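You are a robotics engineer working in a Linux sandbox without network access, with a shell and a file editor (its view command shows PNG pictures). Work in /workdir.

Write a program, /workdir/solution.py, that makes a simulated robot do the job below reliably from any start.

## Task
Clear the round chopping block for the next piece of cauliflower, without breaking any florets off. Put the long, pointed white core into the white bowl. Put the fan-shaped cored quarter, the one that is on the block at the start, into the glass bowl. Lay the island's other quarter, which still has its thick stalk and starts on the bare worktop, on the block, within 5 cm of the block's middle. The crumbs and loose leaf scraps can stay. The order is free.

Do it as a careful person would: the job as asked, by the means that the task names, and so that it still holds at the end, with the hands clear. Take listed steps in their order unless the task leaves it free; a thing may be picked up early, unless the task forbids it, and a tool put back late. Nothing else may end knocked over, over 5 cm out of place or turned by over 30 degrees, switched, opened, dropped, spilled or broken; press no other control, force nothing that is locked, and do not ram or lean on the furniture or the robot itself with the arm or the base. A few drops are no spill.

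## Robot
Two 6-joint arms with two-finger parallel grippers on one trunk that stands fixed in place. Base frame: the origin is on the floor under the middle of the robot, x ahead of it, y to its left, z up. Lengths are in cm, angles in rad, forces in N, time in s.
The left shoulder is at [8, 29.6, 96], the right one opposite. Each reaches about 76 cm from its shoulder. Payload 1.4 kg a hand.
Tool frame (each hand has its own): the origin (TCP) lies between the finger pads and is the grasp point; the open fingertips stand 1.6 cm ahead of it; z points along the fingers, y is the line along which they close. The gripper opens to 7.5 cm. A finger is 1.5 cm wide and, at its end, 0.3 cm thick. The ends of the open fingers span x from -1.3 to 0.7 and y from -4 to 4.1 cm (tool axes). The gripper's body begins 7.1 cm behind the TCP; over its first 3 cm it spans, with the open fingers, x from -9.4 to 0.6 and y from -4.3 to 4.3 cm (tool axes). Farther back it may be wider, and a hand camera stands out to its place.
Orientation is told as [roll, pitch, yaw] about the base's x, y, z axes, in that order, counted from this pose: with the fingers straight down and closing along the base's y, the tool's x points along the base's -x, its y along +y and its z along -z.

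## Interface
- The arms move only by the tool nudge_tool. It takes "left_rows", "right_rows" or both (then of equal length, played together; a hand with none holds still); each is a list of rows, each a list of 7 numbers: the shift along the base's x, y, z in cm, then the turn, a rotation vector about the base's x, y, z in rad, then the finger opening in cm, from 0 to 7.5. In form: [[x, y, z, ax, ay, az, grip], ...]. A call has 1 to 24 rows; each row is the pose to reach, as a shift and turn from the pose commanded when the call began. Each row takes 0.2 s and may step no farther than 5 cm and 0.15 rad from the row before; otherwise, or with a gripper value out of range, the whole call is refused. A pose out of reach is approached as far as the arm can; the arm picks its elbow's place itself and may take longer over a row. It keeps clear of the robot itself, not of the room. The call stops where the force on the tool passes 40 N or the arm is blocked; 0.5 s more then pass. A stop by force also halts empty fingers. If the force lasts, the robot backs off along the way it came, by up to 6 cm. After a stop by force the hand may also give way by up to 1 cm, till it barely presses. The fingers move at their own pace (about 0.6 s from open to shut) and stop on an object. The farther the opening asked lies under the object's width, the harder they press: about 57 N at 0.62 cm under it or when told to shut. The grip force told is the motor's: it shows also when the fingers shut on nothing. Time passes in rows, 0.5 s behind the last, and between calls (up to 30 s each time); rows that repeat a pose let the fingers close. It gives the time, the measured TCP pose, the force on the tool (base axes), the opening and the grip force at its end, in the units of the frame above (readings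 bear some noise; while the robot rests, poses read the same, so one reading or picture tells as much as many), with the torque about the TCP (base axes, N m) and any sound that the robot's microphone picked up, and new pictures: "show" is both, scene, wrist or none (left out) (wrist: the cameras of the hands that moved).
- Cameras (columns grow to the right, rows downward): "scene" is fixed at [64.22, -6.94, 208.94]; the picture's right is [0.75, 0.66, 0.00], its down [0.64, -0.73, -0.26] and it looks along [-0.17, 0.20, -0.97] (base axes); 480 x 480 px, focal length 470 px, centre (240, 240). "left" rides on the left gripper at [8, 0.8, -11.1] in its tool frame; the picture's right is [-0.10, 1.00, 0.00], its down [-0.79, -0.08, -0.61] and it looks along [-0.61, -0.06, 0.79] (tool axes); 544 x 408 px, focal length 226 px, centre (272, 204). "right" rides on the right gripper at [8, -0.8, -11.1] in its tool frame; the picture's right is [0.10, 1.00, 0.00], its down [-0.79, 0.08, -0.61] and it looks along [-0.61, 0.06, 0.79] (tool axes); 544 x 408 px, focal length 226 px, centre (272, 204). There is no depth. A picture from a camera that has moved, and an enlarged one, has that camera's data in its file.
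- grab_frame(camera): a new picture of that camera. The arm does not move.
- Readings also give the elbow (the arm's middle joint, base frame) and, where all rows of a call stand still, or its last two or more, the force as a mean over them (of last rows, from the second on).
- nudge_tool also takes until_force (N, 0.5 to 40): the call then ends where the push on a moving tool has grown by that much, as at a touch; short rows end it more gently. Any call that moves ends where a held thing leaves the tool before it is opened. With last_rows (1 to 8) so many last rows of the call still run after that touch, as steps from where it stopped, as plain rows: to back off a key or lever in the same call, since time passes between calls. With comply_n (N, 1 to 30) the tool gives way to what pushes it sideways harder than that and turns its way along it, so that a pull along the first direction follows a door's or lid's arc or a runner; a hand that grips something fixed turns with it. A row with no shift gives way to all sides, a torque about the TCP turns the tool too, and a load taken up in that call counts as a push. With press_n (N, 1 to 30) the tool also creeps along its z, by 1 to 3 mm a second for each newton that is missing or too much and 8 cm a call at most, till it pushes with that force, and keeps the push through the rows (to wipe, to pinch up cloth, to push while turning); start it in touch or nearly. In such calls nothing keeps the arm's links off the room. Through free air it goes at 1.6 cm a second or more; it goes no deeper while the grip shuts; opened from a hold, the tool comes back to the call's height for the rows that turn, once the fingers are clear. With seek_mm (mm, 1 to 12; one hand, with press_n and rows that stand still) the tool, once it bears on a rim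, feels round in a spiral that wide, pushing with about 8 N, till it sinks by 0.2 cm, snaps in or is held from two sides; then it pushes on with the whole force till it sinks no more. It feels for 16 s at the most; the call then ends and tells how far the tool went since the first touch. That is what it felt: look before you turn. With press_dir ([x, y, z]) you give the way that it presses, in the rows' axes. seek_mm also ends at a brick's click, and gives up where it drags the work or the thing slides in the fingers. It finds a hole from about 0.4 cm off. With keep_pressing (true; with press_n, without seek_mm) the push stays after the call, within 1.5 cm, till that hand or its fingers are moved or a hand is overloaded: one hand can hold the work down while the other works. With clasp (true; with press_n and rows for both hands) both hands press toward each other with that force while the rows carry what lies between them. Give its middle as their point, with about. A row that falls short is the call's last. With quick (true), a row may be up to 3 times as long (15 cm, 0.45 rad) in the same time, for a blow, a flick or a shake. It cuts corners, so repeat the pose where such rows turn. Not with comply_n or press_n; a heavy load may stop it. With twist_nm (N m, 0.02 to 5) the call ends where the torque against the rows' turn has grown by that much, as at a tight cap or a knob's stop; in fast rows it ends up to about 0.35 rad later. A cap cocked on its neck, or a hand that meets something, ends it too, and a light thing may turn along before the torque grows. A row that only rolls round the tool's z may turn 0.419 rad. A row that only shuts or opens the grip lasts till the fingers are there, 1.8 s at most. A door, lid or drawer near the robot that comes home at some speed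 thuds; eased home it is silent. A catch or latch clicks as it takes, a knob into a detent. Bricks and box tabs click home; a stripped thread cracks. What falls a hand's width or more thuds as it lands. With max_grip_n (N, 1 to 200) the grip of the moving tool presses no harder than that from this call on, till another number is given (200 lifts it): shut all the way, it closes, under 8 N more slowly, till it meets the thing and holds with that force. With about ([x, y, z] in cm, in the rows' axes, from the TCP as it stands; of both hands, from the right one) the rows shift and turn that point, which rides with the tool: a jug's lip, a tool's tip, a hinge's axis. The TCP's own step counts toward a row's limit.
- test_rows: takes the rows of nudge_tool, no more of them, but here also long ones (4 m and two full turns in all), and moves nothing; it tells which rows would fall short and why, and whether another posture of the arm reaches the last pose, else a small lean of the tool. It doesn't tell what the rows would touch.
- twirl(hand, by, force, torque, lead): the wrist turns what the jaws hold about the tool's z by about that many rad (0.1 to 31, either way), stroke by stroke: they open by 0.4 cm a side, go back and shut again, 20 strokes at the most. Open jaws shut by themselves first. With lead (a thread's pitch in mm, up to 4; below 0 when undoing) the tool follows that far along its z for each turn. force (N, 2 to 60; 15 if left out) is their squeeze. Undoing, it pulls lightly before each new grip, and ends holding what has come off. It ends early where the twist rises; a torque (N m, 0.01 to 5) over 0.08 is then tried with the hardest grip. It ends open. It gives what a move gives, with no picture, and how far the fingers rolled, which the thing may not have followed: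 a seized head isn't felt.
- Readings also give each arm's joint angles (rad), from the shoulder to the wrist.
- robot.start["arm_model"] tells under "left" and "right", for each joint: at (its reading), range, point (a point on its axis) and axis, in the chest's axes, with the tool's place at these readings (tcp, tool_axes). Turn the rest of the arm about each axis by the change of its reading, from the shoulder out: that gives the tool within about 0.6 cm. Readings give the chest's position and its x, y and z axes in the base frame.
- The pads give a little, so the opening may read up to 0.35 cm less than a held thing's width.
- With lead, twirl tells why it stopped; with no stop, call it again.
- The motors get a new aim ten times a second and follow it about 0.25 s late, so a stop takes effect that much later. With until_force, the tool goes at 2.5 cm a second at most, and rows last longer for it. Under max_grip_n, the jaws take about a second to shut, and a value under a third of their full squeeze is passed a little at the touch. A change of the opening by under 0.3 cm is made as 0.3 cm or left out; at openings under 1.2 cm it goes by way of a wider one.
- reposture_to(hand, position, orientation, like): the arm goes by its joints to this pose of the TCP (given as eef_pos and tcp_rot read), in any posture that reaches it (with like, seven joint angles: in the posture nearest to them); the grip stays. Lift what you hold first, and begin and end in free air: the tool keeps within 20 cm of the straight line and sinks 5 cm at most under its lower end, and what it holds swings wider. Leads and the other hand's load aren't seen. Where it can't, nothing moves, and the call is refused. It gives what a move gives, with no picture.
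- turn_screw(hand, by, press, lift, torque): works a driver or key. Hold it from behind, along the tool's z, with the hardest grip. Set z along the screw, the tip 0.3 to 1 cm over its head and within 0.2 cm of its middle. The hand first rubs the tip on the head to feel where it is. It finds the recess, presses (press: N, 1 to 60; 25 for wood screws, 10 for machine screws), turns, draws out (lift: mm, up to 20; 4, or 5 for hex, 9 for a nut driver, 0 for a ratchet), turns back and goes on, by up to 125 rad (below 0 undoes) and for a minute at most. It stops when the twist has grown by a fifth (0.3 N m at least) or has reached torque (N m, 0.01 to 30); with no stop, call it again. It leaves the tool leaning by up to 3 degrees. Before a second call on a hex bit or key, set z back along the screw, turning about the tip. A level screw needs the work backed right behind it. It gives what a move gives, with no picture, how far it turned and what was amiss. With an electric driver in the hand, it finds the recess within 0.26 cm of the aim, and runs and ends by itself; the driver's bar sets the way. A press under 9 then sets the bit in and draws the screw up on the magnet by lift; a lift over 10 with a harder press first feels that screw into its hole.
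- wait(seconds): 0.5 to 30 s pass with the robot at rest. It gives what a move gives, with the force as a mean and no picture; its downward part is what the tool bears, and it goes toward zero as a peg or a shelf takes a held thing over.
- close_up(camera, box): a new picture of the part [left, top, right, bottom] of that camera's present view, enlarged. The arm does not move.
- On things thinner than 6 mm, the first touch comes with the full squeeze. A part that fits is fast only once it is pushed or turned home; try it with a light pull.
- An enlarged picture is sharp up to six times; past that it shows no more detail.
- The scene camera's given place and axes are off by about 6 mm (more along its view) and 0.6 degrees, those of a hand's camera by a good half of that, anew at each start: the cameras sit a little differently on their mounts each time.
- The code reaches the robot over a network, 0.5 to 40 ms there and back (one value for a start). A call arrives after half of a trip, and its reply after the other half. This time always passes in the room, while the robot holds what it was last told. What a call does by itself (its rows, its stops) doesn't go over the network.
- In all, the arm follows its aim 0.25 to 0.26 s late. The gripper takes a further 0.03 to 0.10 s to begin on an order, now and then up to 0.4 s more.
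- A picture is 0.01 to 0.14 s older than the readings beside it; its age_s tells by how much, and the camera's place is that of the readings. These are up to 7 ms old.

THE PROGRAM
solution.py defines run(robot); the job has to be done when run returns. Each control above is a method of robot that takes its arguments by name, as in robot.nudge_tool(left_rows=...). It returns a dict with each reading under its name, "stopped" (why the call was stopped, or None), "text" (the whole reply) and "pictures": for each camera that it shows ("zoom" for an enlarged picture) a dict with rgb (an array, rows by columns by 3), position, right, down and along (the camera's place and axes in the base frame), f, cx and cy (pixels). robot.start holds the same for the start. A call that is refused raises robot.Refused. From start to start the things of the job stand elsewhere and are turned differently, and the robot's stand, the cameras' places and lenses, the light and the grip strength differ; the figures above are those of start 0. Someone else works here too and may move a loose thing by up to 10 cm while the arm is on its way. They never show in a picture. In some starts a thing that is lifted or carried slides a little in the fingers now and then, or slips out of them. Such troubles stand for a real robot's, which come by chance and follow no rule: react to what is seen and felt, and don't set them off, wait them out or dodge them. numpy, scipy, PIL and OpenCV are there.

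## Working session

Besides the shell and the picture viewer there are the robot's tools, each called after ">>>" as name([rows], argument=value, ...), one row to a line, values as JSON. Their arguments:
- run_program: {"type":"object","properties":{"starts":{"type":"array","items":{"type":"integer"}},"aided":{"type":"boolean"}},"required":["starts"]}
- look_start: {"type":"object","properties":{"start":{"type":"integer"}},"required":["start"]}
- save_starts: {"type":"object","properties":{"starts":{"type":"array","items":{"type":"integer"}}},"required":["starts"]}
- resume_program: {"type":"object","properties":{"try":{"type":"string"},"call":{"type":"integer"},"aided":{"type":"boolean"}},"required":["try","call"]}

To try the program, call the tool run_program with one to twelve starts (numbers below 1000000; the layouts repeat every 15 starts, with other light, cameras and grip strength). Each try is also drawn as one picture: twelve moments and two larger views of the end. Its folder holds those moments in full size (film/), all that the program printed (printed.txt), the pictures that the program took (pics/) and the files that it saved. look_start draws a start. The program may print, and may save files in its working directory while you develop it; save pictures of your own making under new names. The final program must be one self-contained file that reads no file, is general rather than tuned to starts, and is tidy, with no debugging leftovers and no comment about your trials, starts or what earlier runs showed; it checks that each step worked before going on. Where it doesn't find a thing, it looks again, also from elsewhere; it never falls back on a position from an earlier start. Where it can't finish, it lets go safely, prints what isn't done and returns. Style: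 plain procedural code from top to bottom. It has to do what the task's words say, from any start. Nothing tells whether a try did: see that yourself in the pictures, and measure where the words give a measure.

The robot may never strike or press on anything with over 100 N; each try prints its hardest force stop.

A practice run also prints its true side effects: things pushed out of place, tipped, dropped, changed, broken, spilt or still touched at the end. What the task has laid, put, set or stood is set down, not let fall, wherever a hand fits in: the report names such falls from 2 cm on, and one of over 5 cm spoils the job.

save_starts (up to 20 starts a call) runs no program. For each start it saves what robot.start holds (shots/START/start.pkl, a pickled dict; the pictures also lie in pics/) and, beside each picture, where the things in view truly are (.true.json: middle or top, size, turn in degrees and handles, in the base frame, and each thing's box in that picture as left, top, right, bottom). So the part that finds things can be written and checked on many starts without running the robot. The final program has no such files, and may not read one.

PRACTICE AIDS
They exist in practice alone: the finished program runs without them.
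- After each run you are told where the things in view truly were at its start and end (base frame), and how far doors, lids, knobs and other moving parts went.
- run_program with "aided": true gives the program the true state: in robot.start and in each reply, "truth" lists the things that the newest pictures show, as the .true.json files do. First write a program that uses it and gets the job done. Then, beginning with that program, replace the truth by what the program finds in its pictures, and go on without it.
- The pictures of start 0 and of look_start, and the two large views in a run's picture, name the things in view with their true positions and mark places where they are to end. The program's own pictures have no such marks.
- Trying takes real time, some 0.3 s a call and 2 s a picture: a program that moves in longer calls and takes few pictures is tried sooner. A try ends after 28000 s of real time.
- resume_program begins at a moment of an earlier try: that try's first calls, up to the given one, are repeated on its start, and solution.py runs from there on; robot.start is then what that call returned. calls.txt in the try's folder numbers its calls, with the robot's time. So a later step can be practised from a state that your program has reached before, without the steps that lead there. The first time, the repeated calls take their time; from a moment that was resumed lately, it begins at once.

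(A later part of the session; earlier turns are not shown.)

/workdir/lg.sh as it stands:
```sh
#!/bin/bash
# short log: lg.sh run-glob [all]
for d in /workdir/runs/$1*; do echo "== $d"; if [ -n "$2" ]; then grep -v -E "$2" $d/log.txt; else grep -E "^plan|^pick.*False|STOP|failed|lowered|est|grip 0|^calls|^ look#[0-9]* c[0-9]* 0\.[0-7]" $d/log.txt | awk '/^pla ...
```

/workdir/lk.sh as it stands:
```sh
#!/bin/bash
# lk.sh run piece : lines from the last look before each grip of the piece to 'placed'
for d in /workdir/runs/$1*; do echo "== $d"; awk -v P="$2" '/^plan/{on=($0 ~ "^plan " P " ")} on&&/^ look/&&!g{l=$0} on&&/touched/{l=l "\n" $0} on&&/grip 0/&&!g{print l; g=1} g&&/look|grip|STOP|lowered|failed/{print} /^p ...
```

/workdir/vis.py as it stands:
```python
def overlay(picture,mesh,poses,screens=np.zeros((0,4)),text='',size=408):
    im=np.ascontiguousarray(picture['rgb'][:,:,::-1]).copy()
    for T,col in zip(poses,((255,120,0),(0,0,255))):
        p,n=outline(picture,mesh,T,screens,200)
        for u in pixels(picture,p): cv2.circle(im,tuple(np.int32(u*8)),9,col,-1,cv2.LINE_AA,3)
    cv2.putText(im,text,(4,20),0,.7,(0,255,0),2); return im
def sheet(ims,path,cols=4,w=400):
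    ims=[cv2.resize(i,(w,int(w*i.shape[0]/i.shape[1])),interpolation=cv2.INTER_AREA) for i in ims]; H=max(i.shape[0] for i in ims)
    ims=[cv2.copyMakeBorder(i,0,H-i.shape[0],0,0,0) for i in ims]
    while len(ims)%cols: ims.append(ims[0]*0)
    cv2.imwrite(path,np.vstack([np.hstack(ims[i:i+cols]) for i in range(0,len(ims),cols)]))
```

```bash
cd /workdir; ./lg.sh 020 | grep -v -E "^ look|est .*t[0-9]$" | cut -c1-120; ./lk.sh 020 core | grep -E "look|touched"
```

```text
== /workdir/runs/020_start20
plan cored quarter right 1.7/2.6 g[-27 -25 11] z[ 0.9 0.12 -0.42] y[0.38 0.27 0.88] rel z 98.1 tilt 37
 grip 0 c22 w7.03 F25.0 dz 0.0
 lowered c42 off [ 0.3 -0.5 -0.9] com [ 47.1 -51.8 97.2] F [-4.6, 0.7, -2.4]
 est [ 46.2 -49.7 99.4] T[46.4, -50.0, 99.3] y98 t34
plan core right 4.1/2.1 g[ 7 -20 -1] z[ 0.38 0.46 -0.8 ] y[0.88 0.06 0.46] rel z 99.3 tilt 106
plan core right 2.9/2.1 g[ 7 -19 -1] z[ 0.4 0.45 -0.8 ] y[0.89 0.03 0.46] rel z 99.2 tilt 107
 grip 0 c77 w3.4 F24.7 dz 0.0
 lowered c94 off [ 0.6 -0.2 -0.2] com [ 71. -32.7 98.7] F [-13.1, 1.2, -3.5]
 est [ 70.1 -33.1 96.6] T[69.3, -30.7, 97.8] y106 t72
plan stalk quarter right -0.1/1.2 g[ 0 -25 18] z[ 0.88 0.15 -0.46] y[0.28 0.61 0.74] rel z 102.6 tilt 1
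 grip 0 c120 w7.06 F24.7 dz 0.0
 lowered c135 off [0.6 0.3 0.7] com [ 61.6 0. 103.4] F [0.0, -0.1, -1.1]
calls 146
== /workdir/runs/020_start30
plan cored quarter left 1.6/2.6 g[-27 -25 11] z[ 0.8 0.39 -0.46] y[0.38 0.27 0.88] rel z 98.1 tilt 37
 grip 0 c24 w6.93 F27.8 dz 0.0
 lowered c41 off [ 0.1 -0. -0.7] com [47.5 -2.7 97.3] F [-5.4, 3.9, -3.2]
 est [51.2 -2.1 99.5] T[50.7, -2.7, 99.2] y32 t32
plan core left 3.1/2.2 g[-12 -11 10] z[ 0.56 -0.14 -0.82] y[0.83 0.02 0.56] rel z 99.3 tilt 63
 grip 0 c80 w3.72 F23.2 dz 0.0
 lowered c94 off [-0.1 -0. -1.8] com [72.5 13.6 97.6] F [1.9, -0.3, 2.0]
 est [73.1 14.2 96.7] T[73.0, 13.8, 98.1] y136 t63
plan stalk quarter left -0.1/1.2 g[ 0 -25 18] z[ 0.86 0.18 -0.47] y[0.28 0.61 0.74] rel z 102.6 tilt 1
 grip 0 c121 w7.06 F24.8 dz 0.0
 lowered c138 off [0.7 0.2 0.1] com [ 63.6 45.7 102.8] F [-3.4, -0.6, -1.7]
calls 147
== /workdir/runs/020_start36
plan cored quarter right 1.7/2.4 g[-13 -37 14] z[ 0.69 0.56 -0.46] y[0.19 0.47 0.86] rel z 97.6 tilt 36
 grip 0 c23 w6.75 F25.6 dz 0.0
 lowered c51 off [ 0.6 -0.1 -1.1] com [ 52.8 -13.5 96.6] F [-0.1, -0.8, 0.7]
 est [ 50.8 -12.8 98.4] T[50.4, -13.1, 98.9] y131 t35
plan core left 11.1/11.7 g[-10 -11 9] z[ 0.46 -0.15 -0.88] y[ 0.89 -0.01 0.46] rel z 102.4 tilt 84
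 grip 0 c87 w3.27 F23.2 dz 0.0
 lowered c105 off [ 0.3 -0.2 -0.2] com [ 70.8 -6.6 100.5] F [-7.0, 3.4, -2.4]
 est [69.3 -6. 99.2] T[69.3, -5.8, 98.8] y137 t75
plan stalk quarter left 0.4/1.3 g[ 0 -25 18] z[ 0.95 -0.06 -0.31] y[0.28 0.61 0.74] rel z 102.6 tilt 1
 grip 0 c136 w6.9 F27.0 dz 0.0
 lowered c154 off [ 0.2 -0.1 -0.1] com [ 65.6 25.6 102.7] F [-3.7, 0.7, -2.5]
calls 163
== /workdir/runs/020_start44
plan cored quarter right 1.8/2.6 g[-27 -25 11] z[ 0.76 0.46 -0.46] y[0.38 0.26 0.89] rel z 98.0 tilt 37
 grip 0 c26 w6.97 F24.2 dz 0.0
 lowered c45 off [ 0.4 -0.1 -0.9] com [ 46.4 -33.6 97.3] F [-5.3, -0.1, -0.8]
 est [ 47.5 -31.6 99.5] T[47.4, -32.3, 99.7] y47 t33
plan core right 6.6/2.1 g[-11 -24 10] z[ 0.46 0.49 -0.74] y[0.82 0.09 0.56] rel z 99.0 tilt 71
 grip 0 c88 w3.03 F25.2 dz 0.0
 lowered c104 off [-0.1 -0. -2.1] com [ 69.7 -22.4 96.8] F [6.4, 0.9, 3.0]
 est [ 68.5 -20.3 95.7] T[68.3, -21.1, 97.6] y74 t84
plan stalk quarter left -0.1/1.2 g[ 0 -25 18] z[ 0.92 0.06 -0.38] y[0.27 0.62 0.74] rel z 102.6 tilt 1
pick c136 False
plan stalk quarter right 1.4/1.2 g[ 0 -25 18] z[ 0.87 0.19 -0.46] y[0.26 0.62 0.74] rel z 102.6 tilt 2
 grip 0 c162 w7.07 F28.7 dz 0.0
 lowered c177 off [0.5 0.4 0.1] com [ 60.9 9.8 102.9] F [-5.8, -5.2, -4.0]
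calls 187
 look#28 c72 0.81/3 1d miss [0.03 0.26 -0.5 ] [-0. -1. 1.] w6.04 lag [0. -0.2 0.4] T[56.2, 4.8, 102.0] y90 t0
 touched c76 lag 2.9 over plan [0.32 0.15 0.46] F [-2.1, -2.0, 2.6]
 look#20 c75 0.95/1 0d miss [0.04 0.45 -0.43] [-0. 0. 0.] w6.11 lag [0.2 -0.1 -0.5] T[61.2, 49.8, 102.0] y90 t0
 touched c79 lag 2.5 over plan [0.67 0.28 0.06] F [3.4, 1.6, 6.9]
 look#21 c82 0.95/1 0d miss [-0.15 0.56 -0.9 ] [0. -0. -0.] w6.0 lag [-0.2 0.3 -0.3] T[61.2, 29.8, 102.0] y90 t0
 touched c86 lag 2.6 over plan [0.18 0.15 0.69] F [6.4, -0.6, 11.4]
 look#23 c82 0.97/1 1d miss [0.17 0.08 -0.58] [2. 1. -1.] w5.98 lag [-1.2 -0.6 -5.8] T[56.1, 14.7, 102.0] y87 t0
 touched c87 lag 2.5 over plan [0.13 0.47 -0.74] F [0.7, -0.1, 14.2]
```

```bash
cd /workdir && cat build.sh && wc -l p*.py dbg.py vis.py && cat p0_head.py && cat p2_geom.py
```

```text
#!/bin/bash
cd /workdir; python mkshapes.py; cat p0_head.py p1_shapes.py p2_geom.py p3_vision.py p4_plan.py p5_job.py $@ > solution.py
   45 p0_head.py
   91 p1_shapes.py
  153 p2_geom.py
  377 p3_vision.py
  208 p4_plan.py
  305 p5_job.py
   33 planes.py
   88 dbg.py
   11 vis.py
 1311 total
"""Clears the chopping block: the cored quarter goes into the glass bowl, the core into the white
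bowl, and the quarter with the stalk onto the middle of the block.

The world frame is the base frame as the scene camera sees it. Lengths are in cm, angles in rad,
and poses are 4 x 4 matrices. Each piece is found by fitting the outline of its shape to a picture;
the same fits tell a Kalman filter how far the hands truly lie from their readings.
"""
from itertools import permutations, product
from types import SimpleNamespace

import cv2
import numpy as np
from scipy import ndimage
from scipy.spatial import ConvexHull
from scipy.spatial.transform import Rotation

WORKTOP = 91.4
BLOCK_TOP = 99.2
BLOCK_RADIUS = 20.1
# The inside of either bowl, from its middle to the edge of its lip: radius and height.
BOWL_RADII = np.array([0.0, 4.0, 5.4, 6.6, 7.6, 8.3, 8.9, 9.4, 10.4])
BOWL_HEIGHTS = WORKTOP + np.array([0.9, 0.9, 1.5, 2.8, 4.6, 6.6, 8.6, 9.3, 9.3])
BOWLS = ("glass bowl", "white bowl")
VESSELS = ("block",) + BOWLS
GOALS = {"cored quarter": "glass bowl", "core": "white bowl", "stalk quarter": "block"}

SIDES = {"left": 1, "right": -1}
CELL = 0.3
OPEN = 7.5
OPENINGS = {"cored quarter": OPEN, "core": 6.0, "stalk quarter": OPEN}
GRIP_FORCE = 28
# How far each piece's weight pulls the soft arm down.
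SAGS = {"cored quarter": 1.8, "core": 1.2, "stalk quarter": 2.0}
# Joints, alike for both arms: yaw, shoulder, elbow, wrist pitch, wrist swing, roll.
LOWEST = np.array([-1.7, -1.5, 0.4, -1.53, -1.45, -2.05])
HIGHEST = np.array([1.7, 2.05, 3.05, 1.53, 1.45, 2.05])

# What the filter estimates: joint offsets, shifts of the hand cameras on their mounts, the shift
# from the base frame to the world frame, and a correction to the pose of the piece in work.
JOINTS = {"left": slice(0, 6), "right": slice(6, 12)}
MOUNT = {"left": slice(12, 15), "right": slice(15, 18)}
SHIFT = slice(18, 21)
PIECE = slice(21, 27)
JOINT_SPREAD = np.radians([1.5, 1.5, 1.5, 3.0, 3.0, 3.5])


# ---------------------------------------------------------------- geometry

def unit(vectors):
    return vectors / (np.linalg.norm(vectors, axis=-1, keepdims=True) + 1e-12)


def pose(position=(0, 0, 0), turn=(0, 0, 0)):
    """Poses from positions and rotation vectors."""
    position, turn = np.broadcast_arrays(np.array(position, float), np.array(turn, float))
    poses = np.tile(np.eye(4), position.shape[:-1] + (1, 1))
    poses[..., :3, :3] = Rotation.from_rotvec(turn.reshape(-1, 3).copy()).as_matrix().reshape(turn.shape + (3,))
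    poses[..., :3, 3] = position
    return poses


def apply(poses, points):
    return points @ np.swapaxes(poses[..., :3, :3], -1, -2) + poses[..., None, :3, 3]


def nudged(poses, step):
    """The poses shifted by step[:3] and turned on the spot by step[3:]."""
    step = np.array(step, float)
    moved = pose(turn=step[..., 3:]) @ poses
    moved[..., :3, 3] = poses[..., :3, 3] + step[..., :3]
    return moved


def backed(tools, distance):
    """The tool poses drawn back along the fingers."""
    return tools @ pose((0, 0, -distance))


def withdrawn(name, tools, distance):
    """The tool poses drawn away from a piece: along the fingers, and from the core upward as well."""
    way = unit([0, 0, float(name == "core")] - tools[..., :3, 2])
    return pose(distance * way) @ tools


def step_between(start, end):
    shift = end[..., :3, 3] - start[..., :3, 3]
    turn = end[..., :3, :3] @ np.swapaxes(start[..., :3, :3], -1, -2)
    return np.concatenate([shift, Rotation.from_matrix(turn.reshape(-1, 3, 3)).as_rotvec().reshape(shift.shape)], -1)


def directions(count):
    """Unit vectors spread evenly over the sphere."""
    z = 1 - (2 * np.arange(count) + 1) / count
    angle = 2.39996 * np.arange(count)
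    return np.c_[np.sqrt(1 - z * z) * np.cos(angle), np.sqrt(1 - z * z) * np.sin(angle), z]


def piece_mesh(name):
    """Corners and outward triangles of a piece, whose whole surface faces away from its centre."""
    corners = np.array(SURFACES[name].replace(",", " ").split(), float).reshape(-1, 3) / 10
    rays = unit(corners / ([1, 3, 1] if name == "core" else 1))
    faces = ConvexHull(rays).simplices
    return corners, np.where(np.linalg.det(rays[faces])[:, None] > 0, faces, faces[:, ::-1])


def finger_mesh():
    """The sides of the open fingers that a hand camera sees, in the tool frame."""
    edge = np.array([[0.87, 5.7, -4.73], [0.87, 4.35, -1.48], [0.76, 3.93, 1.38], [0.15, 3.9, 2.1],
                     [-0.85, 3.74, 1.17], [-4.38, 3.99, -2.3]])
    fan = np.array([[5, k, k + 1] for k in range(4)])
    return np.vstack([edge, edge * [1, -1, 1]]), np.vstack([fan, fan[:, ::-1] + 6])


# ---------------------------------------------------------------- arms

TOOL_AXES = pose(turn=(0, np.pi / 2, 0))
WRIST_TO_TOOL = TOOL_AXES @ pose((4.4, 0, 16.64))
UPPER_ARM, FOREARM, FOREARM_BEND, WRIST_LINK = 26.4, 25.224, 0.2402, 7.4


def forward(hand, joints):
    """The tool's pose, and the places of shoulder, elbow and wrist."""
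    yaw, lift, bend, nod, swing, roll = np.moveaxis(joints, -1, 0)
    fore = lift + bend - np.pi / 2
    tilts = np.stack([0 * lift, lift - np.pi / 2, fore - FOREARM_BEND, fore + nod], -1)
    lengths = [2, UPPER_ARM, FOREARM, WRIST_LINK]
    out = np.cumsum(lengths * np.cos(tilts), -1)
    up = -np.cumsum(lengths * np.sin(tilts), -1)
    chain = np.stack([out * np.cos(yaw)[..., None], out * np.sin(yaw)[..., None], up], -1)
    chain += [6, 30 * SIDES[hand], 96]
    wrist = pose(chain[..., 3, :])
    for angle, axis in ((yaw, 2), (fore + nod, 1), (swing, 2), (roll, 0)):
        wrist = wrist @ pose(turn=angle[..., None] * np.eye(3)[axis])
    return wrist @ WRIST_TO_TOOL, chain[..., :3, :]


def inverse(hand, tool):
    """The joints for a tool pose; out of reach, the elbow's angle lies beyond its limit."""
    wrist = tool @ np.linalg.inv(WRIST_TO_TOOL)
    x, y, z = np.moveaxis(wrist[..., :3, 3] - [6, 30 * SIDES[hand], 96], -1, 0)
    yaw = np.arctan2(y, x)
    axes = pose(turn=yaw[..., None] * [0, 0, -1]) @ wrist
    pitch, roll = np.arctan2(-axes[..., 2, 0], axes[..., 0, 0]), np.arctan2(-axes[..., 1, 2], axes[..., 1, 1])
    swing = np.arcsin(np.clip(axes[..., 1, 0], -1, 1))
    out, up = np.hypot(x, y) - 2 - WRIST_LINK * np.cos(pitch), z + WRIST_LINK * np.sin(pitch)
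    cosine = (out ** 2 + up ** 2 - UPPER_ARM ** 2 - FOREARM ** 2) / (2 * UPPER_ARM * FOREARM)
    fold = np.arccos(np.clip(cosine, -1, 1))
    lift = np.arctan2(out, up) - np.arctan2(FOREARM * np.sin(fold), UPPER_ARM + FOREARM * np.cos(fold))
    bend = fold + FOREARM_BEND - np.maximum(cosine - 1, 0)
    return np.stack([yaw, lift, bend, pitch - lift - bend + np.pi / 2, swing, roll], -1)


def joint_room(joints):
    return np.minimum(joints - LOWEST, HIGHEST - joints).min(-1)


def read_pose(job, hand):
    turn = Rotation.from_euler("xyz", job.reading[hand + "_tcp_rot"]) * Rotation.from_rotvec([0, np.pi, 0])
    return pose(job.reading[hand + "_eef_pos"], turn.as_rotvec())


def read_joints(job, hand):
    return inverse(hand, read_pose(job, hand))


def true_pose(job, hand, joints=None, state=None):
    """Where the tool is in the world when the joints read so."""
    joints = read_joints(job, hand) if joints is None else joints
    state = job.state if state is None else state
    return pose(state[SHIFT]) @ forward(hand, joints + state[JOINTS[hand]])[0]


def joints_for(job, hand, tool):
    """What the joints read when the tool has this pose in the world."""
    return inverse(hand, pose(-job.state[SHIFT]) @ tool) - job.state[JOINTS[hand]]


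def gripper_balls(opening):
    """Balls (x, y, z, radius) that fill the gripper and its camera, in the tool frame."""
    balls = [(x, side * (opening / 2 + radius), z, radius)
             for z, radius, back, count in ((1.4, 0.15, -0.7, 2), (0.3, 0.22, -1.8, 3), (-1.2, 0.42, -3.3, 3),
                                            (-2.7, 0.72, -4.9, 4), (-4.1, 1.05, -6.7, 4), (-5.4, 1.35, -9.4, 5))
             for x in np.linspace(0.7 - radius, back + radius, count) for side in (-1, 1)]
    balls += [(x, y, -7.3, 1.3) for x in (-8.3, -5.7, -3.2, -0.7) for y in (-3.1, 0, 3.1)]
    balls += [(-4.4, 0, -10.5, 3.2), (-4.4, 0, -13.5, 3.2), (-4.4, 0, -17, 3.8), (-4.4, 0, -20, 3.8),
              (1.5, 0, -12, 1.2), (4.5, 0, -12, 1.2), (8.4, 0, -12, 2.4)]
    return np.array(balls)


def arm_balls(job, hand, joints, opening=OPEN):
    """Centres in the world, and radii, of balls that fill the gripper and the forearm."""
    tool, chain = forward(hand, joints + job.state[JOINTS[hand]])
    gripper = gripper_balls(opening)
    share = np.linspace(0, 1, 7)[:, None]
    forearm = chain[..., 1:2, :] * (1 - share) + chain[..., 2:3, :] * share
    centres = np.concatenate([apply(tool, gripper[:, :3]), forearm], -2) + job.state[SHIFT]
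    return centres, np.r_[gripper[:, 3], np.full(len(share), 4.8)]
```

```bash
cd /workdir && cat p3_vision.py
```

```text
# ---------------------------------------------------------------- fitting outlines

def camera_pose(picture):
    axes = np.column_stack([picture["right"], picture["down"], picture["along"]])
    return pose(picture["position"], Rotation.from_matrix(axes).as_rotvec())


def pixels(picture, points):
    """Where points, given in the camera's frame, show in the picture."""
    return picture["f"] * points[..., :2] / np.maximum(points[..., 2:], 1) + [picture["cx"] - 0.5, picture["cy"] - 0.5]


def sample(image, places):
    flat = places.reshape(len(places), -1, 2).astype(np.float32)
    return cv2.remap(image, flat, None, cv2.INTER_LINEAR, borderMode=cv2.BORDER_REPLICATE).reshape(places.shape[:-1])


def log_colours(picture):
    return np.moveaxis(np.log(picture["rgb"].astype(np.float32) + 12), -1, 0)


def paleness(picture):
    """High on cauliflower, low on wood and in the dark."""
    red, green, blue = log_colours(picture)
    return 0.6 * blue + 0.8 * green - red


def outline(picture, mesh, placed, screens=np.zeros((0, 4)), count=130):
    """Points along the outline of a mesh that is placed in the camera's frame, with their outward
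    normals in the picture. Screens are balls that may hide it."""
    corners = apply(placed, mesh[0])
    flat = pixels(picture, corners)
    faces = mesh[1][np.linalg.det(corners[mesh[1]]) < 0]
    starts, ends = faces.ravel(), np.roll(faces, -1, 1).ravel()
    rim = ~np.isin(starts * len(corners) + ends, ends * len(corners) + starts)
    starts, ends = starts[rim], ends[rim]
    along = flat[ends] - flat[starts]
    lengths = np.r_[0, np.cumsum(np.linalg.norm(along, axis=1))]
    marks = np.interp((np.arange(count) + 0.5) / count * lengths[-1], lengths, np.arange(len(lengths)))
    edge, share = np.minimum(marks.astype(int), len(starts) - 1), (marks % 1)[:, None]
    points = corners[starts[edge]] * (1 - share) + corners[ends[edge]] * share
    normals = unit(along[edge, ::-1] * [-1, 1])
    places = pixels(picture, points)
    height, width = picture["rgb"].shape[:2]
    covered = np.zeros((height, width), np.float32)
    for triangle in np.int32(np.clip(flat[faces], -5000, 5000) * 8):
        cv2.fillConvexPoly(covered, triangle, 1, shift=3)
    seen = sample(covered, places + 2.5 * normals) < 0.5
    seen &= ((places > 4) & (places < [width - 5, height - 5])).all(1)
    reach = unit(points) @ screens[:, :3].T
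    aside = (screens[:, :3] ** 2).sum(1) - reach ** 2
    before = (reach > 2) & (reach < np.linalg.norm(points, axis=1)[:, None])
    seen &= ~(before & (aside < np.maximum(screens[:, 3], 0.7) ** 2)).any(1)
    return points[seen], normals[seen]


def contrast(image, places, normals, gap):
    """From 0 to 1: how clearly the image falls off along the normals here. A rise counts less."""
    drop = sample(image, places - gap * normals) - sample(image, places + gap * normals)
    drop = np.maximum(drop, -0.4 * drop)
    return drop / (drop + 0.1)


def pixel_rates(picture, points, centre):
    """How the points' pixels move with a step of the thing that they belong to."""
    steps = np.concatenate([np.tile(np.eye(3), (len(points), 1, 1)), np.cross(np.eye(3), (points - centre)[:, None])], 1)
    return (pixels(picture, points[:, None] + 1e-3 * steps) - pixels(picture, points)[:, None]) * 1e3


def refine(picture, image, mesh, placed, expected, prior, screens):
    """Draws the outline onto the nearest edges of the image. Returns the pose, its covariance and
    the share of the outline that then lies on an edge."""
    for window in (0.6, 0.45, 0.3, 0.22, 0.16, 0.16):
        points, normals = outline(picture, mesh, placed, screens)
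        if len(points) < 25:
            return placed, prior, 0
        scale = picture["f"] / placed[2, 3]
        offsets = np.linspace(-2, 2, 41) * window
        places = pixels(picture, points)[:, None] + scale * offsets[:, None] * normals[:, None]
        strength = contrast(image, places, normals[:, None], max(1.2, 0.08 * scale))
        best = (strength / (1 - strength) * np.exp(-(offsets / window) ** 2 / 3)).argmax(1)
        misses, strength = offsets[best], strength[np.arange(len(best)), best]
        weights = strength ** 2 / (1 + (1.5 * misses / window) ** 2) ** 2 / 0.15 ** 2
        rates = (pixel_rates(picture, points, placed[:3, 3]) * normals[:, None]).sum(-1) / scale
        covariance = np.linalg.inv(np.linalg.inv(prior) + rates.T * weights @ rates)
        pull = rates.T @ (weights * misses) - np.linalg.solve(prior, step_between(expected, placed))
        placed = nudged(placed, covariance @ pull)
    return placed, covariance, np.mean((strength > 0.33) & (np.abs(misses) < 0.2))


def fit(picture, image, mesh, expected, prior, screens):
    """Tries many poses that the prior allows and refines the most promising ones."""
    points, normals = outline(picture, mesh, expected, screens)
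    if len(points) < 25:
        return expected, prior, 0
    scale = picture["f"] / expected[2, 3]
    draws = np.random.default_rng(0).normal(size=(12000, 6))
    steps = 1.2 * draws @ np.linalg.cholesky(prior).T
    moves = np.tensordot(steps, pixel_rates(picture, points, expected[:3, 3]), (1, 1))
    soft = cv2.GaussianBlur(image, (0, 0), 0.15 * scale)
    scores = contrast(soft, pixels(picture, points) + moves, normals, 0.3 * scale).mean(1) - 0.002 * (draws ** 2).sum(1)
    results = []
    for _ in range(3):
        best = scores.argmax()
        results.append(refine(picture, image, mesh, nudged(expected, steps[best]), expected, prior, screens))
        scores[np.abs(moves - moves[best]).mean((1, 2)) < 0.4 * scale] -= 1
    return max(results, key=lambda result: result[2])


def screens_for(job, view, name):
    """Balls for the arms and the other pieces, in the frame of a camera."""
    balls = [np.column_stack(arm_balls(job, hand, read_joints(job, hand), job.reading[hand + "_width"])) for hand in SIDES]
    balls += [np.column_stack([apply(placed, 0.87 * job.meshes[other][0]), np.ones(len(job.meshes[other][0]))])
              for other, placed in job.pieces.items() if other != name]
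    balls = np.vstack(balls)
    return np.column_stack([apply(np.linalg.inv(view), balls[:, :3]), balls[:, 3]])


# ---------------------------------------------------------------- the filter

def turned_covariance(covariance, by):
    turn = np.kron(np.eye(2), by[:3, :3])
    return turn @ covariance @ turn.T


def set_piece(job, name, placed, covariance):
    """Starts the estimate of the piece in work afresh."""
    job.pieces[name] = placed
    job.covariance[PIECE] = job.covariance[:, PIECE] = 0
    job.covariance[PIECE, PIECE] = covariance


def loosen(job, part, spread):
    job.covariance[part, part] += np.diag(np.square(spread))


def update(job, picture, image, mesh, in_view, screens, slack):
    """Fits the mesh about its expected pose, in_view(state), and corrects the state by the fit.
    If that fits badly, the piece is allowed to have moved by the slack, a covariance.
    Returns the pose in the camera's frame, or None if too little of the outline was found."""
    expected = in_view(job.state)
    trials = np.array([in_view(job.state + step) for step in 1e-4 * np.eye(len(job.state))])
    rates = step_between(expected, trials).T / 1e-4
    best, least = None, 0.6
    for extra in (0, slack, 6 * slack):
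        before = job.covariance.copy()
        before[PIECE, PIECE] += extra
        prior = rates @ before @ rates.T + 1e-6 * np.eye(6)
        placed, covariance, share = fit(picture, image, mesh, expected, prior, screens)
        if share > least:
            best, least = (before, prior, placed, covariance), share + 0.04
        if least > 0.92 or not np.any(slack):
            break
    if best is None:
        return None
    before, prior, placed, covariance = best
    gain = before @ rates.T @ np.linalg.inv(prior)
    job.state = job.state + gain @ step_between(expected, placed)
    job.state[PIECE] = 0
    job.covariance = before - gain @ (prior - covariance) @ gain.T
    return placed


def allow_for_play(job, hand):
    """The joint offsets change a little as the arm moves."""
    joints = read_joints(job, hand)
    moved = min(np.linalg.norm(joints - job.last_joints[hand]), 1)
    loosen(job, JOINTS[hand], JOINT_SPREAD * (0.05 + 0.3 * np.sqrt(moved)))
    job.last_joints[hand] = joints


def calibrate_camera(job, hand, picture):
    """Finds how the camera sits on its mount from the open fingers."""
    def in_view(state):
        return np.linalg.inv(pose(state[MOUNT[hand]]) @ job.mounts[hand])

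    darkness = -0.5 * log_colours(picture)[0]
    update(job, picture, darkness, finger_mesh(), in_view, np.zeros((0, 4)), 0)


def look(job, hand, name, held=False):
    """Corrects the estimates by a picture of the piece from the hand. Tells whether it was seen.
    A piece may have been pushed along its support or, if held, have slid or swung about the pads."""
    picture = job.robot.grab_frame(camera=hand)["pictures"][hand]
    joints = read_joints(job, hand)
    allow_for_play(job, hand)

    def camera(state):
        carrier = np.eye(4) if held else true_pose(job, hand, joints, state)
        return carrier @ pose(state[MOUNT[hand]]) @ job.mounts[hand]

    def in_view(state):
        return np.linalg.inv(camera(state)) @ nudged(job.in_hand if held else job.pieces[name], state[PIECE])

    screens = screens_for(job, true_pose(job, hand) @ job.mounts[hand], name)
    if held:
        swing = np.r_[np.cross([0, 1, 0], job.in_hand[:3, 3]), 0, 1, 0]
        slack = np.diag(np.square([0.4, 0.3, 0.4, 0.08, 0.05, 0.08])) + 0.15 ** 2 * np.outer(swing, swing)
        job.covariance[PIECE] = job.covariance[:, PIECE] = 0
        job.covariance[PIECE, PIECE] = 0.3 * slack
    else:
        slack = np.diag(np.square([0.4, 0.4, 0.1, 0.03, 0.03, 0.1]))
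        job.covariance[PIECE, PIECE] += 0.03 * slack
    placed = update(job, picture, paleness(picture), job.meshes[name], in_view, screens, slack)
    if placed is not None and held:
        job.in_hand = camera(job.state) @ placed
    elif placed is not None:
        job.pieces[name] = camera(job.state) @ placed
    return placed is not None


# ---------------------------------------------------------------- finding things on the island

def overview(job, camera):
    """A picture to search in, with the camera's place in the world."""
    picture = dict(job.robot.grab_frame(camera=camera)["pictures"][camera], camera=camera)
    if camera in SIDES:
        view = true_pose(job, camera) @ pose(job.state[MOUNT[camera]]) @ job.mounts[camera]
        picture.update(zip(("right", "down", "along", "position"), view[:3].T))
    return picture


def close_up(job, picture, point, radius):
    """The scene picture enlarged around a point. A hand's picture is near enough as it is."""
    if picture["camera"] in SIDES:
        return picture
    local = apply(np.linalg.inv(camera_pose(picture)), point[None])[0]
    half = picture["f"] * radius / local[2]
    middle = np.clip(pixels(picture, local), half, np.array(picture["rgb"].shape[1::-1]) - half)
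    box = np.r_[middle - half, middle + half].astype(int).tolist()
    return job.robot.close_up(camera="scene", box=box)["pictures"]["zoom"]


def from_above(picture, image, height, margin=0):
    """The image redrawn on a level plane over the reach of the arms, and the places of its cells."""
    x, y = np.meshgrid(np.arange(22 - margin, 100 + margin, CELL), np.arange(-80 - margin, 80 + margin, CELL), indexing="ij")
    places = np.dstack([x, y, np.full_like(x, height)])
    source = pixels(picture, apply(np.linalg.inv(camera_pose(picture)), places)).astype(np.float32)
    return cv2.remap(image, source, None, cv2.INTER_LINEAR, borderValue=np.nan), places[..., :2]


def find_edge(picture):
    """The x at which the island begins, by the step from the dark floor to the light worktop."""
    light, places = from_above(picture, log_colours(picture)[1], WORKTOP)
    rise = np.nan_to_num(np.clip(light[3:] - light[:-3], 0, 0.3)).mean(1)
    return places[rise.argmax() + 1, 0, 0] if rise.max() > 0.1 else -np.inf


def find_circle(picture, name):
    """The middle of the block or of a bowl, by the change of colour across its rim, and how
    clearly it shows: over 1 where that is beyond doubt."""
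    height, radius, gap, least, response = {
        "block": (BLOCK_TOP, BLOCK_RADIUS, 0.6, 0.35, lambda inner, on, outer: (inner - outer) / 0.25),
        "white bowl": (100.5, 10.25, 0.8, 0.45, lambda inner, on, outer: (outer - inner) / 0.4),
        "glass bowl": (100.8, 9.9, 0.9, 0.19, lambda inner, on, outer: (np.minimum(inner, outer) - on) / 0.2)}[name]
    red, _, blue = log_colours(picture)
    border = int((radius + gap) / CELL) + 2
    brown, places = from_above(picture, cv2.GaussianBlur(red - blue, (0, 0), 0.6), height, border * CELL)
    rows, columns = np.array(brown.shape) - 2 * border
    score = 0
    for angle in np.linspace(0, 2 * np.pi, 72, endpoint=False):
        corners = border + np.outer([radius - gap, radius, radius + gap], [np.cos(angle), np.sin(angle)]) / CELL
        bands = [brown[i:i + rows, j:j + columns] for i, j in np.round(corners).astype(int)]
        score = score + np.nan_to_num(np.clip(response(*bands), 0, 1)) / 72
    score = cv2.GaussianBlur(score, (0, 0), 1.5)
    i, j = np.unravel_index(score.argmax(), score.shape)
    return places[i + border, j + border], score[i, j] / least


def find_vessels(job, picture):
    """Looks for the block and the bowls, which may be partly hidden. Returns the names of those seen."""
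    seen = set()
    for name in VESSELS:
        place, clarity = find_circle(picture, name)
        if name in job.places and clarity > 0.5 and np.linalg.norm(place - job.places[name]) < 1:
            seen.add(name)
        elif clarity > 1:
            job.places[name] = place
            seen.add(name)
    return seen


def pale_spots(job, picture):
    """Middles and inner radii of the pale patches on the wood, outside the white bowl."""
    pale, places = from_above(picture, cv2.GaussianBlur(paleness(picture), (0, 0), 0.7), BLOCK_TOP)
    from_block, from_bowl = (np.linalg.norm(places - job.places[name], axis=2) for name in ("block", "white bowl"))
    on_block = from_block < BLOCK_RADIUS - 0.5
    wood = np.where(on_block, np.nanmedian(pale[on_block]), np.nanmedian(pale[(from_bowl > 12) & (from_bowl < 22) & ~on_block]))
    white = np.nanmedian(pale[from_bowl < 8])
    mask = (pale > wood + 0.35 * (white - wood)) & (from_bowl > 11)
    labels, _ = ndimage.label(ndimage.binary_fill_holes(ndimage.binary_opening(mask, iterations=2)))
    small = [False] + [max(part.stop - part.start for part in box) * CELL < 35 for box in ndimage.find_objects(labels)]
    depth = cv2.GaussianBlur(ndimage.distance_transform_edt(np.array(small)[labels]) * CELL, (0, 0), 1)
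    peaks = (depth == ndimage.maximum_filter(depth, 17)) & (depth > 0.8)
    return [(np.r_[place, BLOCK_TOP], radius) for place, radius in zip(places[peaks], depth[peaks])]


def free_places(job, picture):
    """Places on the block with bare wood all around them."""
    pale, places = from_above(picture, cv2.GaussianBlur(paleness(picture), (0, 0), 0.7), BLOCK_TOP)
    on_block = np.linalg.norm(places - job.places["block"], axis=2) < BLOCK_RADIUS
    taken = ndimage.binary_opening(np.abs(pale - np.nanmedian(pale[on_block])) > 0.15, iterations=2)
    return places[ndimage.distance_transform_edt(on_block & ~taken) * CELL > 5.5]


def is_filled(job, picture, bowl, spots):
    """Whether a piece lies in the bowl: it shows pale in the glass one and greenish in the white one."""
    if bowl == "glass bowl":
        return any(radius > 2.4 and np.linalg.norm(spot[:2] - job.places[bowl]) < 7 for spot, radius in spots)
    _, green, blue = log_colours(picture)
    tint, places = from_above(picture, cv2.GaussianBlur(green - blue, (0, 0), 0.7), 96)
    radius = np.linalg.norm(places - job.places[bowl], axis=2)
    return (tint[radius < 7.5] > np.nanmedian(tint[radius < 9]) + 0.06).sum() * CELL ** 2 > 8


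def rest_turns(corners):
    """Turns that bring the piece near each of the ways in which it can lie."""
    downs = directions(160)
    heights = (downs @ corners.T).max(1)
    lowest_near = np.where(downs @ downs.T > 0.88, heights, np.inf).min(1)
    downs = downs[heights < lowest_near + 0.25]
    return pose(turn=unit(np.cross(downs, [0, 0, -1])) * np.arccos(-downs[:, 2:]))


def match_piece(job, picture, name, spot, turns, tilt_spread):
    """The best fit of a piece that lies about this spot in one of the turns, at any yaw: its pose
    in the world, the pose's covariance and the share of its outline that was found."""
    view, mesh, image = camera_pose(picture), job.meshes[name], paleness(picture)
    to_view, ray = np.linalg.inv(view), spot - view[:3, 3]
    scale = picture["f"] / np.linalg.norm(ray)
    soft = cv2.GaussianBlur(image, (0, 0), 0.2 * scale)
    shifts = np.mgrid[-3:3.1:0.4, -3:3.1:0.4].reshape(2, -1).T
    floor = ground(job, spot[:2])
    floor = floor if floor == BLOCK_TOP else ground(job, (spot + ray * (96 - spot[2]) / ray[2])[:2])
    trials = []
    for turn in turns:
        height = floor - apply(turn, mesh[0])[:, 2].min()
        for yaw in np.linspace(0, 2 * np.pi, 30, endpoint=False):
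            placed = to_view @ pose(spot + ray * (height - spot[2]) / ray[2], (0, 0, yaw)) @ turn
            points, normals = outline(picture, mesh, placed, count=70)
            scores = contrast(soft, pixels(picture, points) + scale * shifts[:, None], normals, 0.35 * scale).sum(1)
            shift = view[:3, :2] @ shifts[scores.argmax()]
            trials.append((scores.max() / max(len(points), 50), pose(shift - ray * shift[2] / ray[2]) @ view @ placed))
    prior = turned_covariance(np.diag(np.square([0.5, 0.5, 0.15, tilt_spread, tilt_spread, 0.12])), to_view)
    screens = screens_for(job, view, name)
    best = sorted(trials, key=lambda trial: -trial[0])[:2 + len(turns) // 3]
    placed, covariance, share = max((fit(picture, image, mesh, to_view @ placed, prior, screens) for _, placed in best),
                                    key=lambda result: result[2])
    return view @ placed, turned_covariance(covariance, view), share


def find_piece(job, picture, name, spots):
    """Looks for the piece at the pale spots of its size, the likeliest first."""
    last = job.last_seen.get(name)
    smallest, largest = (0.8, 2.9) if name == "core" else (2.4, 6.5)
    spots = [spot for spot, radius in spots if smallest < radius < largest
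             and all(np.linalg.norm(spot[:2] - other[:2, 3]) > 5 for other in job.pieces.values())
             and np.linalg.norm(spot[:2] - job.places["glass bowl"]) > 10.5]
    if last is None:
        spots.sort(key=lambda spot: abs(np.linalg.norm(spot[:2] - job.places["block"]) - 28 * (name == "stalk quarter")))
    else:
        spots.sort(key=lambda spot: np.linalg.norm(spot[:2] - last[:2, 3]))
    pictures, results = {}, [(None, None, 0)]
    for turns, tilt_spread, handicap in (([np.eye(4)], 0.035, 0), (rest_turns(job.meshes[name][0]), 0.15, 0.06)):
        for index, spot in enumerate(spots[:3]):
            if results[-1][2] < 0.85:
                if index not in pictures:
                    pictures[index] = close_up(job, picture, spot, 12)
                placed, covariance, share = match_piece(job, pictures[index], name, spot, turns, tilt_spread)
                results.append((placed, covariance, share - handicap))
    placed, covariance, share = max(results, key=lambda result: result[2])
    if share > 0.68:
        if last is not None and np.linalg.norm(placed[:2, 3] - last[:2, 3]) > 3:
            job.failed[name] = []
        job.pieces[name] = job.last_seen[name] = placed
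        job.doubts[name] = covariance + np.diag(np.square([0.15, 0.15, 0.1, 0.01, 0.01, 0.01]))
```

```bash
cd /workdir && cat p4_plan.py
```

```text
# ---------------------------------------------------------------- planning

def ground(job, places, widen=0.0):
    """The height of the worktop, the block or a bowl's inside at these places."""
    height = np.where(np.linalg.norm(places - job.places["block"], axis=-1) < BLOCK_RADIUS, BLOCK_TOP, WORKTOP)
    for bowl in BOWLS:
        radius = np.linalg.norm(places - job.places[bowl], axis=-1) + widen
        height = np.maximum(height, np.interp(radius, BOWL_RADII, BOWL_HEIGHTS, right=WORKTOP))
    return height


def distance_table(radii, heights):
    """Signed distances to a round solid on the worktop, by radius and by height over 80 cm, in mm steps."""
    radius, height = np.mgrid[0:50:0.1, 80:140:0.1]
    solid = height < np.interp(radius, radii, heights, right=WORKTOP)
    return 0.1 * (ndimage.distance_transform_edt(~solid) - ndimage.distance_transform_edt(solid))


def clearance(job, centres, radii, ignore=None):
    """The least gap between the balls and the room, the pieces and the robot's trunk."""
    height = centres[..., 2]
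    gaps = np.minimum(np.maximum(job.edge - centres[..., 0], height - WORKTOP), np.maximum(centres[..., 0] - 12, height - 100))
    for name in job.places.keys() & VESSELS:
        radius = np.linalg.norm(centres[..., :2] - job.places[name], axis=-1)
        cells = np.minimum(10 * radius + 0.5, 499).astype(int), np.clip(10 * height - 799.5, 0, 599).astype(int)
        gaps = np.minimum(gaps, job.tables[name][cells])
    normals = directions(60).T
    for name, placed in job.pieces.items():
        if name != ignore:
            near = np.linalg.norm(centres - placed[:3, 3], axis=-1) < 20
            extents = (apply(placed, job.meshes[name][0]) @ normals).max(0)
            gaps[near] = np.minimum(gaps[near], (centres[near] @ normals - extents).max(-1))
    return (gaps - radii).min(-1)


def arm_clearance(job, hand, joints, opening, ignore=None):
    """The arm's clearance, less a margin that grows with the distance from the fingertips."""
    centres, radii = arm_balls(job, hand, joints, opening)
    fingertips = centres[..., :4, :].mean(-2, keepdims=True)
    margins = np.minimum(0.11 * np.linalg.norm(centres - fingertips, axis=-1) - 0.45, 1.0)
    return clearance(job, centres, radii + margins, ignore)


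def shortfall(value, wanted):
    """From 0 where the value is as wanted to 1 where it is 0, and steeply on from there."""
    lack = np.maximum(1 - value / wanted, 0)
    return lack ** 2 + 10 * np.maximum(lack - 1, 0)


def grasp_distance(first, second):
    """How much two poses differ, a radian counting as 5 cm."""
    return np.linalg.norm(step_between(first, second) * [1, 1, 1, 5, 5, 5], axis=-1)


def tool_pose(position, closing, ahead):
    closing = unit(closing)
    ahead = unit(ahead - closing * (ahead @ closing))
    return pose(position, Rotation.from_matrix(np.column_stack([np.cross(closing, ahead), closing, ahead])).as_rotvec())


def quarter_grasps(job, name):
    """Tool poses in the world that pinch a quarter, with the width that they grip and their cost."""
    for row in np.array(GRASPS[name]):
        tool = job.pieces[name] @ tool_pose(row[:3] / 10, row[3:6], row[6:9])
        for angle in np.linspace(-row[9], row[9], 2 * int(row[9] / 4) + 1):
            yield tool @ pose(turn=(0, np.radians(angle), 0)), row[10] / 10, row[11] + 0.5 * (angle / max(row[9], 15)) ** 2


def core_grasps(job, name):
    """The same for the core: across its thick end, with the lower fingertip down at its support."""
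    placed = job.pieces[name]
    station, yaw, tilt, side, slant = np.array(list(product(
        (-1.9, -1.3, -0.7), (-0.2, -0.1, 0, 0.1, 0.2), np.arange(-0.6, 0.61, 0.12), (0, np.pi), np.arange(-0.75, 0.76, 0.15)))).T[..., None]
    heading = np.arctan2(placed[1, 1], placed[0, 1])
    tools = (pose(placed[:3, 3] + station * placed[:3, 1], (heading + yaw) * [0, 0, 1]) @ pose(turn=(np.pi + tilt) * [1, 0, 0])
             @ pose(turn=slant * [0, 1, 0]) @ pose(turn=side * [0, 0, 1]) @ pose((0, 0, -1)))
    section = apply(placed, CORE_SECTION + [0, -1.3, 0])
    across = apply(np.linalg.inv(tools), section)[..., 1]
    tools = tools @ pose(np.outer(across.max(1) + across.min(1), [0, 0.5, 0]))
    upward = unit([0, 0, 1] - tools[:, :3, 1] * tools[:, 2:3, 1])
    tips = gripper_balls(3.3)[:4]
    height = (apply(tools, tips[:, :3])[..., 2] - tips[:, 3]).min(1) - section[:, 2].min() - 0.1
    tools[:, :3, 3] -= upward * (height / upward[:, 2])[:, None]
    costs = (station + 1.3) ** 2 + (yaw / 0.15) ** 2 + (tilt / 0.5) ** 4 + slant ** 2
    return zip(tools, np.ptp(across, axis=1), costs[:, 0])


def twisting(name, tools, placed):
    """A cost for the torque with which the piece's weight would turn it between the fingers."""
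    lever = np.cross(placed[..., :3, 3] - tools[..., :3, 3], tools[..., :3, 1])[..., 2]
    return (0.03 if name == "core" else 0.4) * lever ** 2


def pick_costs(job, hand, name, tools):
    """How awkward it is for the arm to bring the hand to each of these grasps and lift the piece.
    At the core, the fingertips are meant to brush its support."""
    lowest = pose((0, 0, 1.2 * (name == "core"))) @ tools
    joints = joints_for(job, hand, np.array([lowest, backed(tools, 3), backed(tools, 6), pose((0, 0, 2)) @ tools]))
    room, gap = joint_room(joints).min(0), arm_clearance(job, hand, joints, OPENINGS[name], name).min(0)
    costs = 3 * shortfall(room, 0.22) + 3 * shortfall(gap, 0.8) + twisting(name, tools, job.pieces[name])
    for failed in job.failed[name]:
        costs += 1.5 * (grasp_distance(tools, job.pieces[name] @ failed) < 2.8)
    return np.where((room > 0.03) & (gap > 0), costs, np.inf)


def plan_release(job, hand, name, in_hand, goal, effort=1):
    """The tool pose in which to set the piece down at the goal, and its cost. The search narrows
    in on poses in which the piece touches down low, with room for the hand."""
    corners, lying, target, in_bowl = job.meshes[name][0], job.last_seen[name], job.places[goal], goal in BOWLS
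    base = np.array([6, 30 * SIDES[hand]])
    swing = job.swings.get(goal, np.arctan2(*(target - base)[::-1]) - np.arctan2(*(lying[:2, 3] - base)[::-1]))
    start, floor = nudged(lying, np.r_[target - lying[:2, 3], 0, 0, 0, swing]), ground(job, target)
    tilt_weight = 25 if not in_bowl else 0 if name == "core" else 2
    spread = np.array([2, 2, 1, 0.7, 0.7, 0.7] if in_bowl else [0.7, 0.7, 0, 0.15, 0.15, 0.5 * (goal not in job.swings)])
    rng = np.random.default_rng(0)
    elite = np.zeros((1, 6))
    for breadth, count in ((1.2, 400), (0.5, 150), (0.3, 150), (0.2, 150), (0.12, 100), (0.07, 100)):
        steps = np.vstack([elite, rng.choice(elite, count * effort) + breadth * spread * rng.normal(size=(count * effort, 6))])
        placed = nudged(start, steps)
        points = apply(placed, corners)
        fall = np.maximum(steps[:, 2] - 1, 0)
        rise = (ground(job, points[..., :2], 0.4) - points[..., 2]).max(1) + fall
        placed[:, 2, 3] += rise
        tools = placed @ np.linalg.inv(in_hand)
        joints = joints_for(job, hand, np.array([withdrawn(name, tools, way) for way in (0, 3, 6)] + [pose((0, 0, 2)) @ tools]))
        tilt = np.arccos(np.clip(placed[:, 2, :3] @ lying[2, :3], -1, 1))
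        costs = (1.5 * (points[..., 2].min(1) + rise - floor) + 0.3 * (placed[:, 2, 3] - floor) + 2 * fall
                 + tilt_weight * tilt ** 2 + twisting(name, tools, placed) + (0.1 if in_bowl else 0.4) * (steps[:, :2] ** 2).sum(1)
                 + 4 * shortfall(joint_room(joints).min(0) - 0.03, 0.17)
                 + 8 * shortfall(arm_clearance(job, hand, joints[:3], OPENINGS[name], name).min(0), 1.0))
        order = np.argsort(costs)[:8]
        elite = steps[order]
    return tools[order[0]], costs[order[0]]


def plan_transfer(job, name, goal, hands, favoured=None, limit=40):
    """The cheapest way for one of the hands to bring the piece to the goal; None if there is none."""
    tools, widths, own_costs = map(np.array, zip(*(core_grasps if name == "core" else quarter_grasps)(job, name)))
    if favoured is not None:
        own_costs = own_costs - 1.5 * (grasp_distance(tools, job.pieces[name] @ favoured) < 1.2)
    best = SimpleNamespace(name=None, cost=limit)
    for hand in hands:
        costs = own_costs + pick_costs(job, hand, name, tools)
        for _ in range(20):
            index = costs.argmin()
            if costs[index] > best.cost:
                break
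            grasp = np.linalg.inv(job.pieces[name]) @ tools[index]
            release, more = plan_release(job, hand, name, np.linalg.inv(grasp), goal)
            if costs[index] + more < best.cost:
                best = SimpleNamespace(name=name, goal=goal, hand=hand, grasp=grasp, width=widths[index], release=release,
                                       cost=costs[index] + more, release_cost=more)
            costs[grasp_distance(tools, tools[index]) < 1.5] = np.inf
    return best if best.name else None


def plan_relay(job, name, limit):
    """A move to a free place on the block, from which the other hand can bring the piece to its
    goal; None unless both moves together cost less than the limit."""
    lay, best, choice = job.pieces[name], None, None
    for first, second in permutations(SIDES):
        places = sorted(job.free, key=lambda place: np.linalg.norm(place - [6, 30 * SIDES[second]]))
        for place, swing in product(places[:1], (0, -0.4, 0.4, -0.8, 0.8)):
            job.places["relay"], job.swings["relay"] = place, swing
            plan = plan_transfer(job, name, "relay", [first], limit=limit)
            if plan:
                job.pieces[name] = job.last_seen[name] = plan.release @ np.linalg.inv(plan.grasp)
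                onward = plan_transfer(job, name, GOALS[name], [second], limit=limit - plan.cost)
                job.pieces[name] = job.last_seen[name] = lay
                if onward:
                    best, choice, limit = plan, (place, swing), plan.cost + onward.cost
    if best:
        job.places["relay"], job.swings["relay"] = choice
    return best


def raised(job, hand, tool, rise):
    """Joints for the tool this much higher, tipped up and drawn in as far as the arm needs for it."""
    outward = unit((tool[:3, 3] - [6, 30 * SIDES[hand], 0]) * [1, 1, 0])
    tips, pulls = np.mgrid[0:1.3:0.04, 0:8:1.0].reshape(2, -1, 1)
    steps = np.hstack([[0, 0, rise] - pulls * outward, tips * np.cross(outward, [0, 0, 1])])
    joints = joints_for(job, hand, nudged(tool, steps))
    wanted = np.clip(joint_room(joints_for(job, hand, tool)), 0.02 + 0.01 * rise, 0.15)
    return joints[np.argmin(tips[:, 0] + 0.15 * pulls[:, 0] + 100 * np.maximum(wanted - joint_room(joints), 0))]


def plan_path(job, hand, goal, carried=None):
    """Joint corners of the lowest clear way to the goal's joints: up, across and down."""
    start = read_joints(job, hand)
    ends = true_pose(job, hand, np.array([start, goal]))
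    best, best_lack = None, np.inf
    for height in np.arange(ends[:, 2, 3].min(), 128, 1.5):
        rises = np.maximum(height - ends[:, 2, 3], 0)
        corners = np.array([start, raised(job, hand, ends[0], rises[0]), raised(job, hand, ends[1], rises[1]), goal])
        joints = np.linspace(corners[:-1], corners[1:], 16, axis=1)
        gaps = arm_clearance(job, hand, joints, job.opening[hand], carried)
        if carried:
            points = apply(true_pose(job, hand, joints) @ job.in_hand, job.meshes[carried][0])
            gaps = np.minimum(gaps, clearance(job, points, 0, carried))
        wanted = np.array([min(gaps[0, 0], 2) - 0.3, 2.2, min(gaps[2, -1], 2) - 0.3])
        lack = np.maximum(wanted - gaps.min(1), 0).sum()
        if lack < best_lack - 0.05:
            best, best_lack = corners, lack
        if lack == 0:
            break
    return best
```

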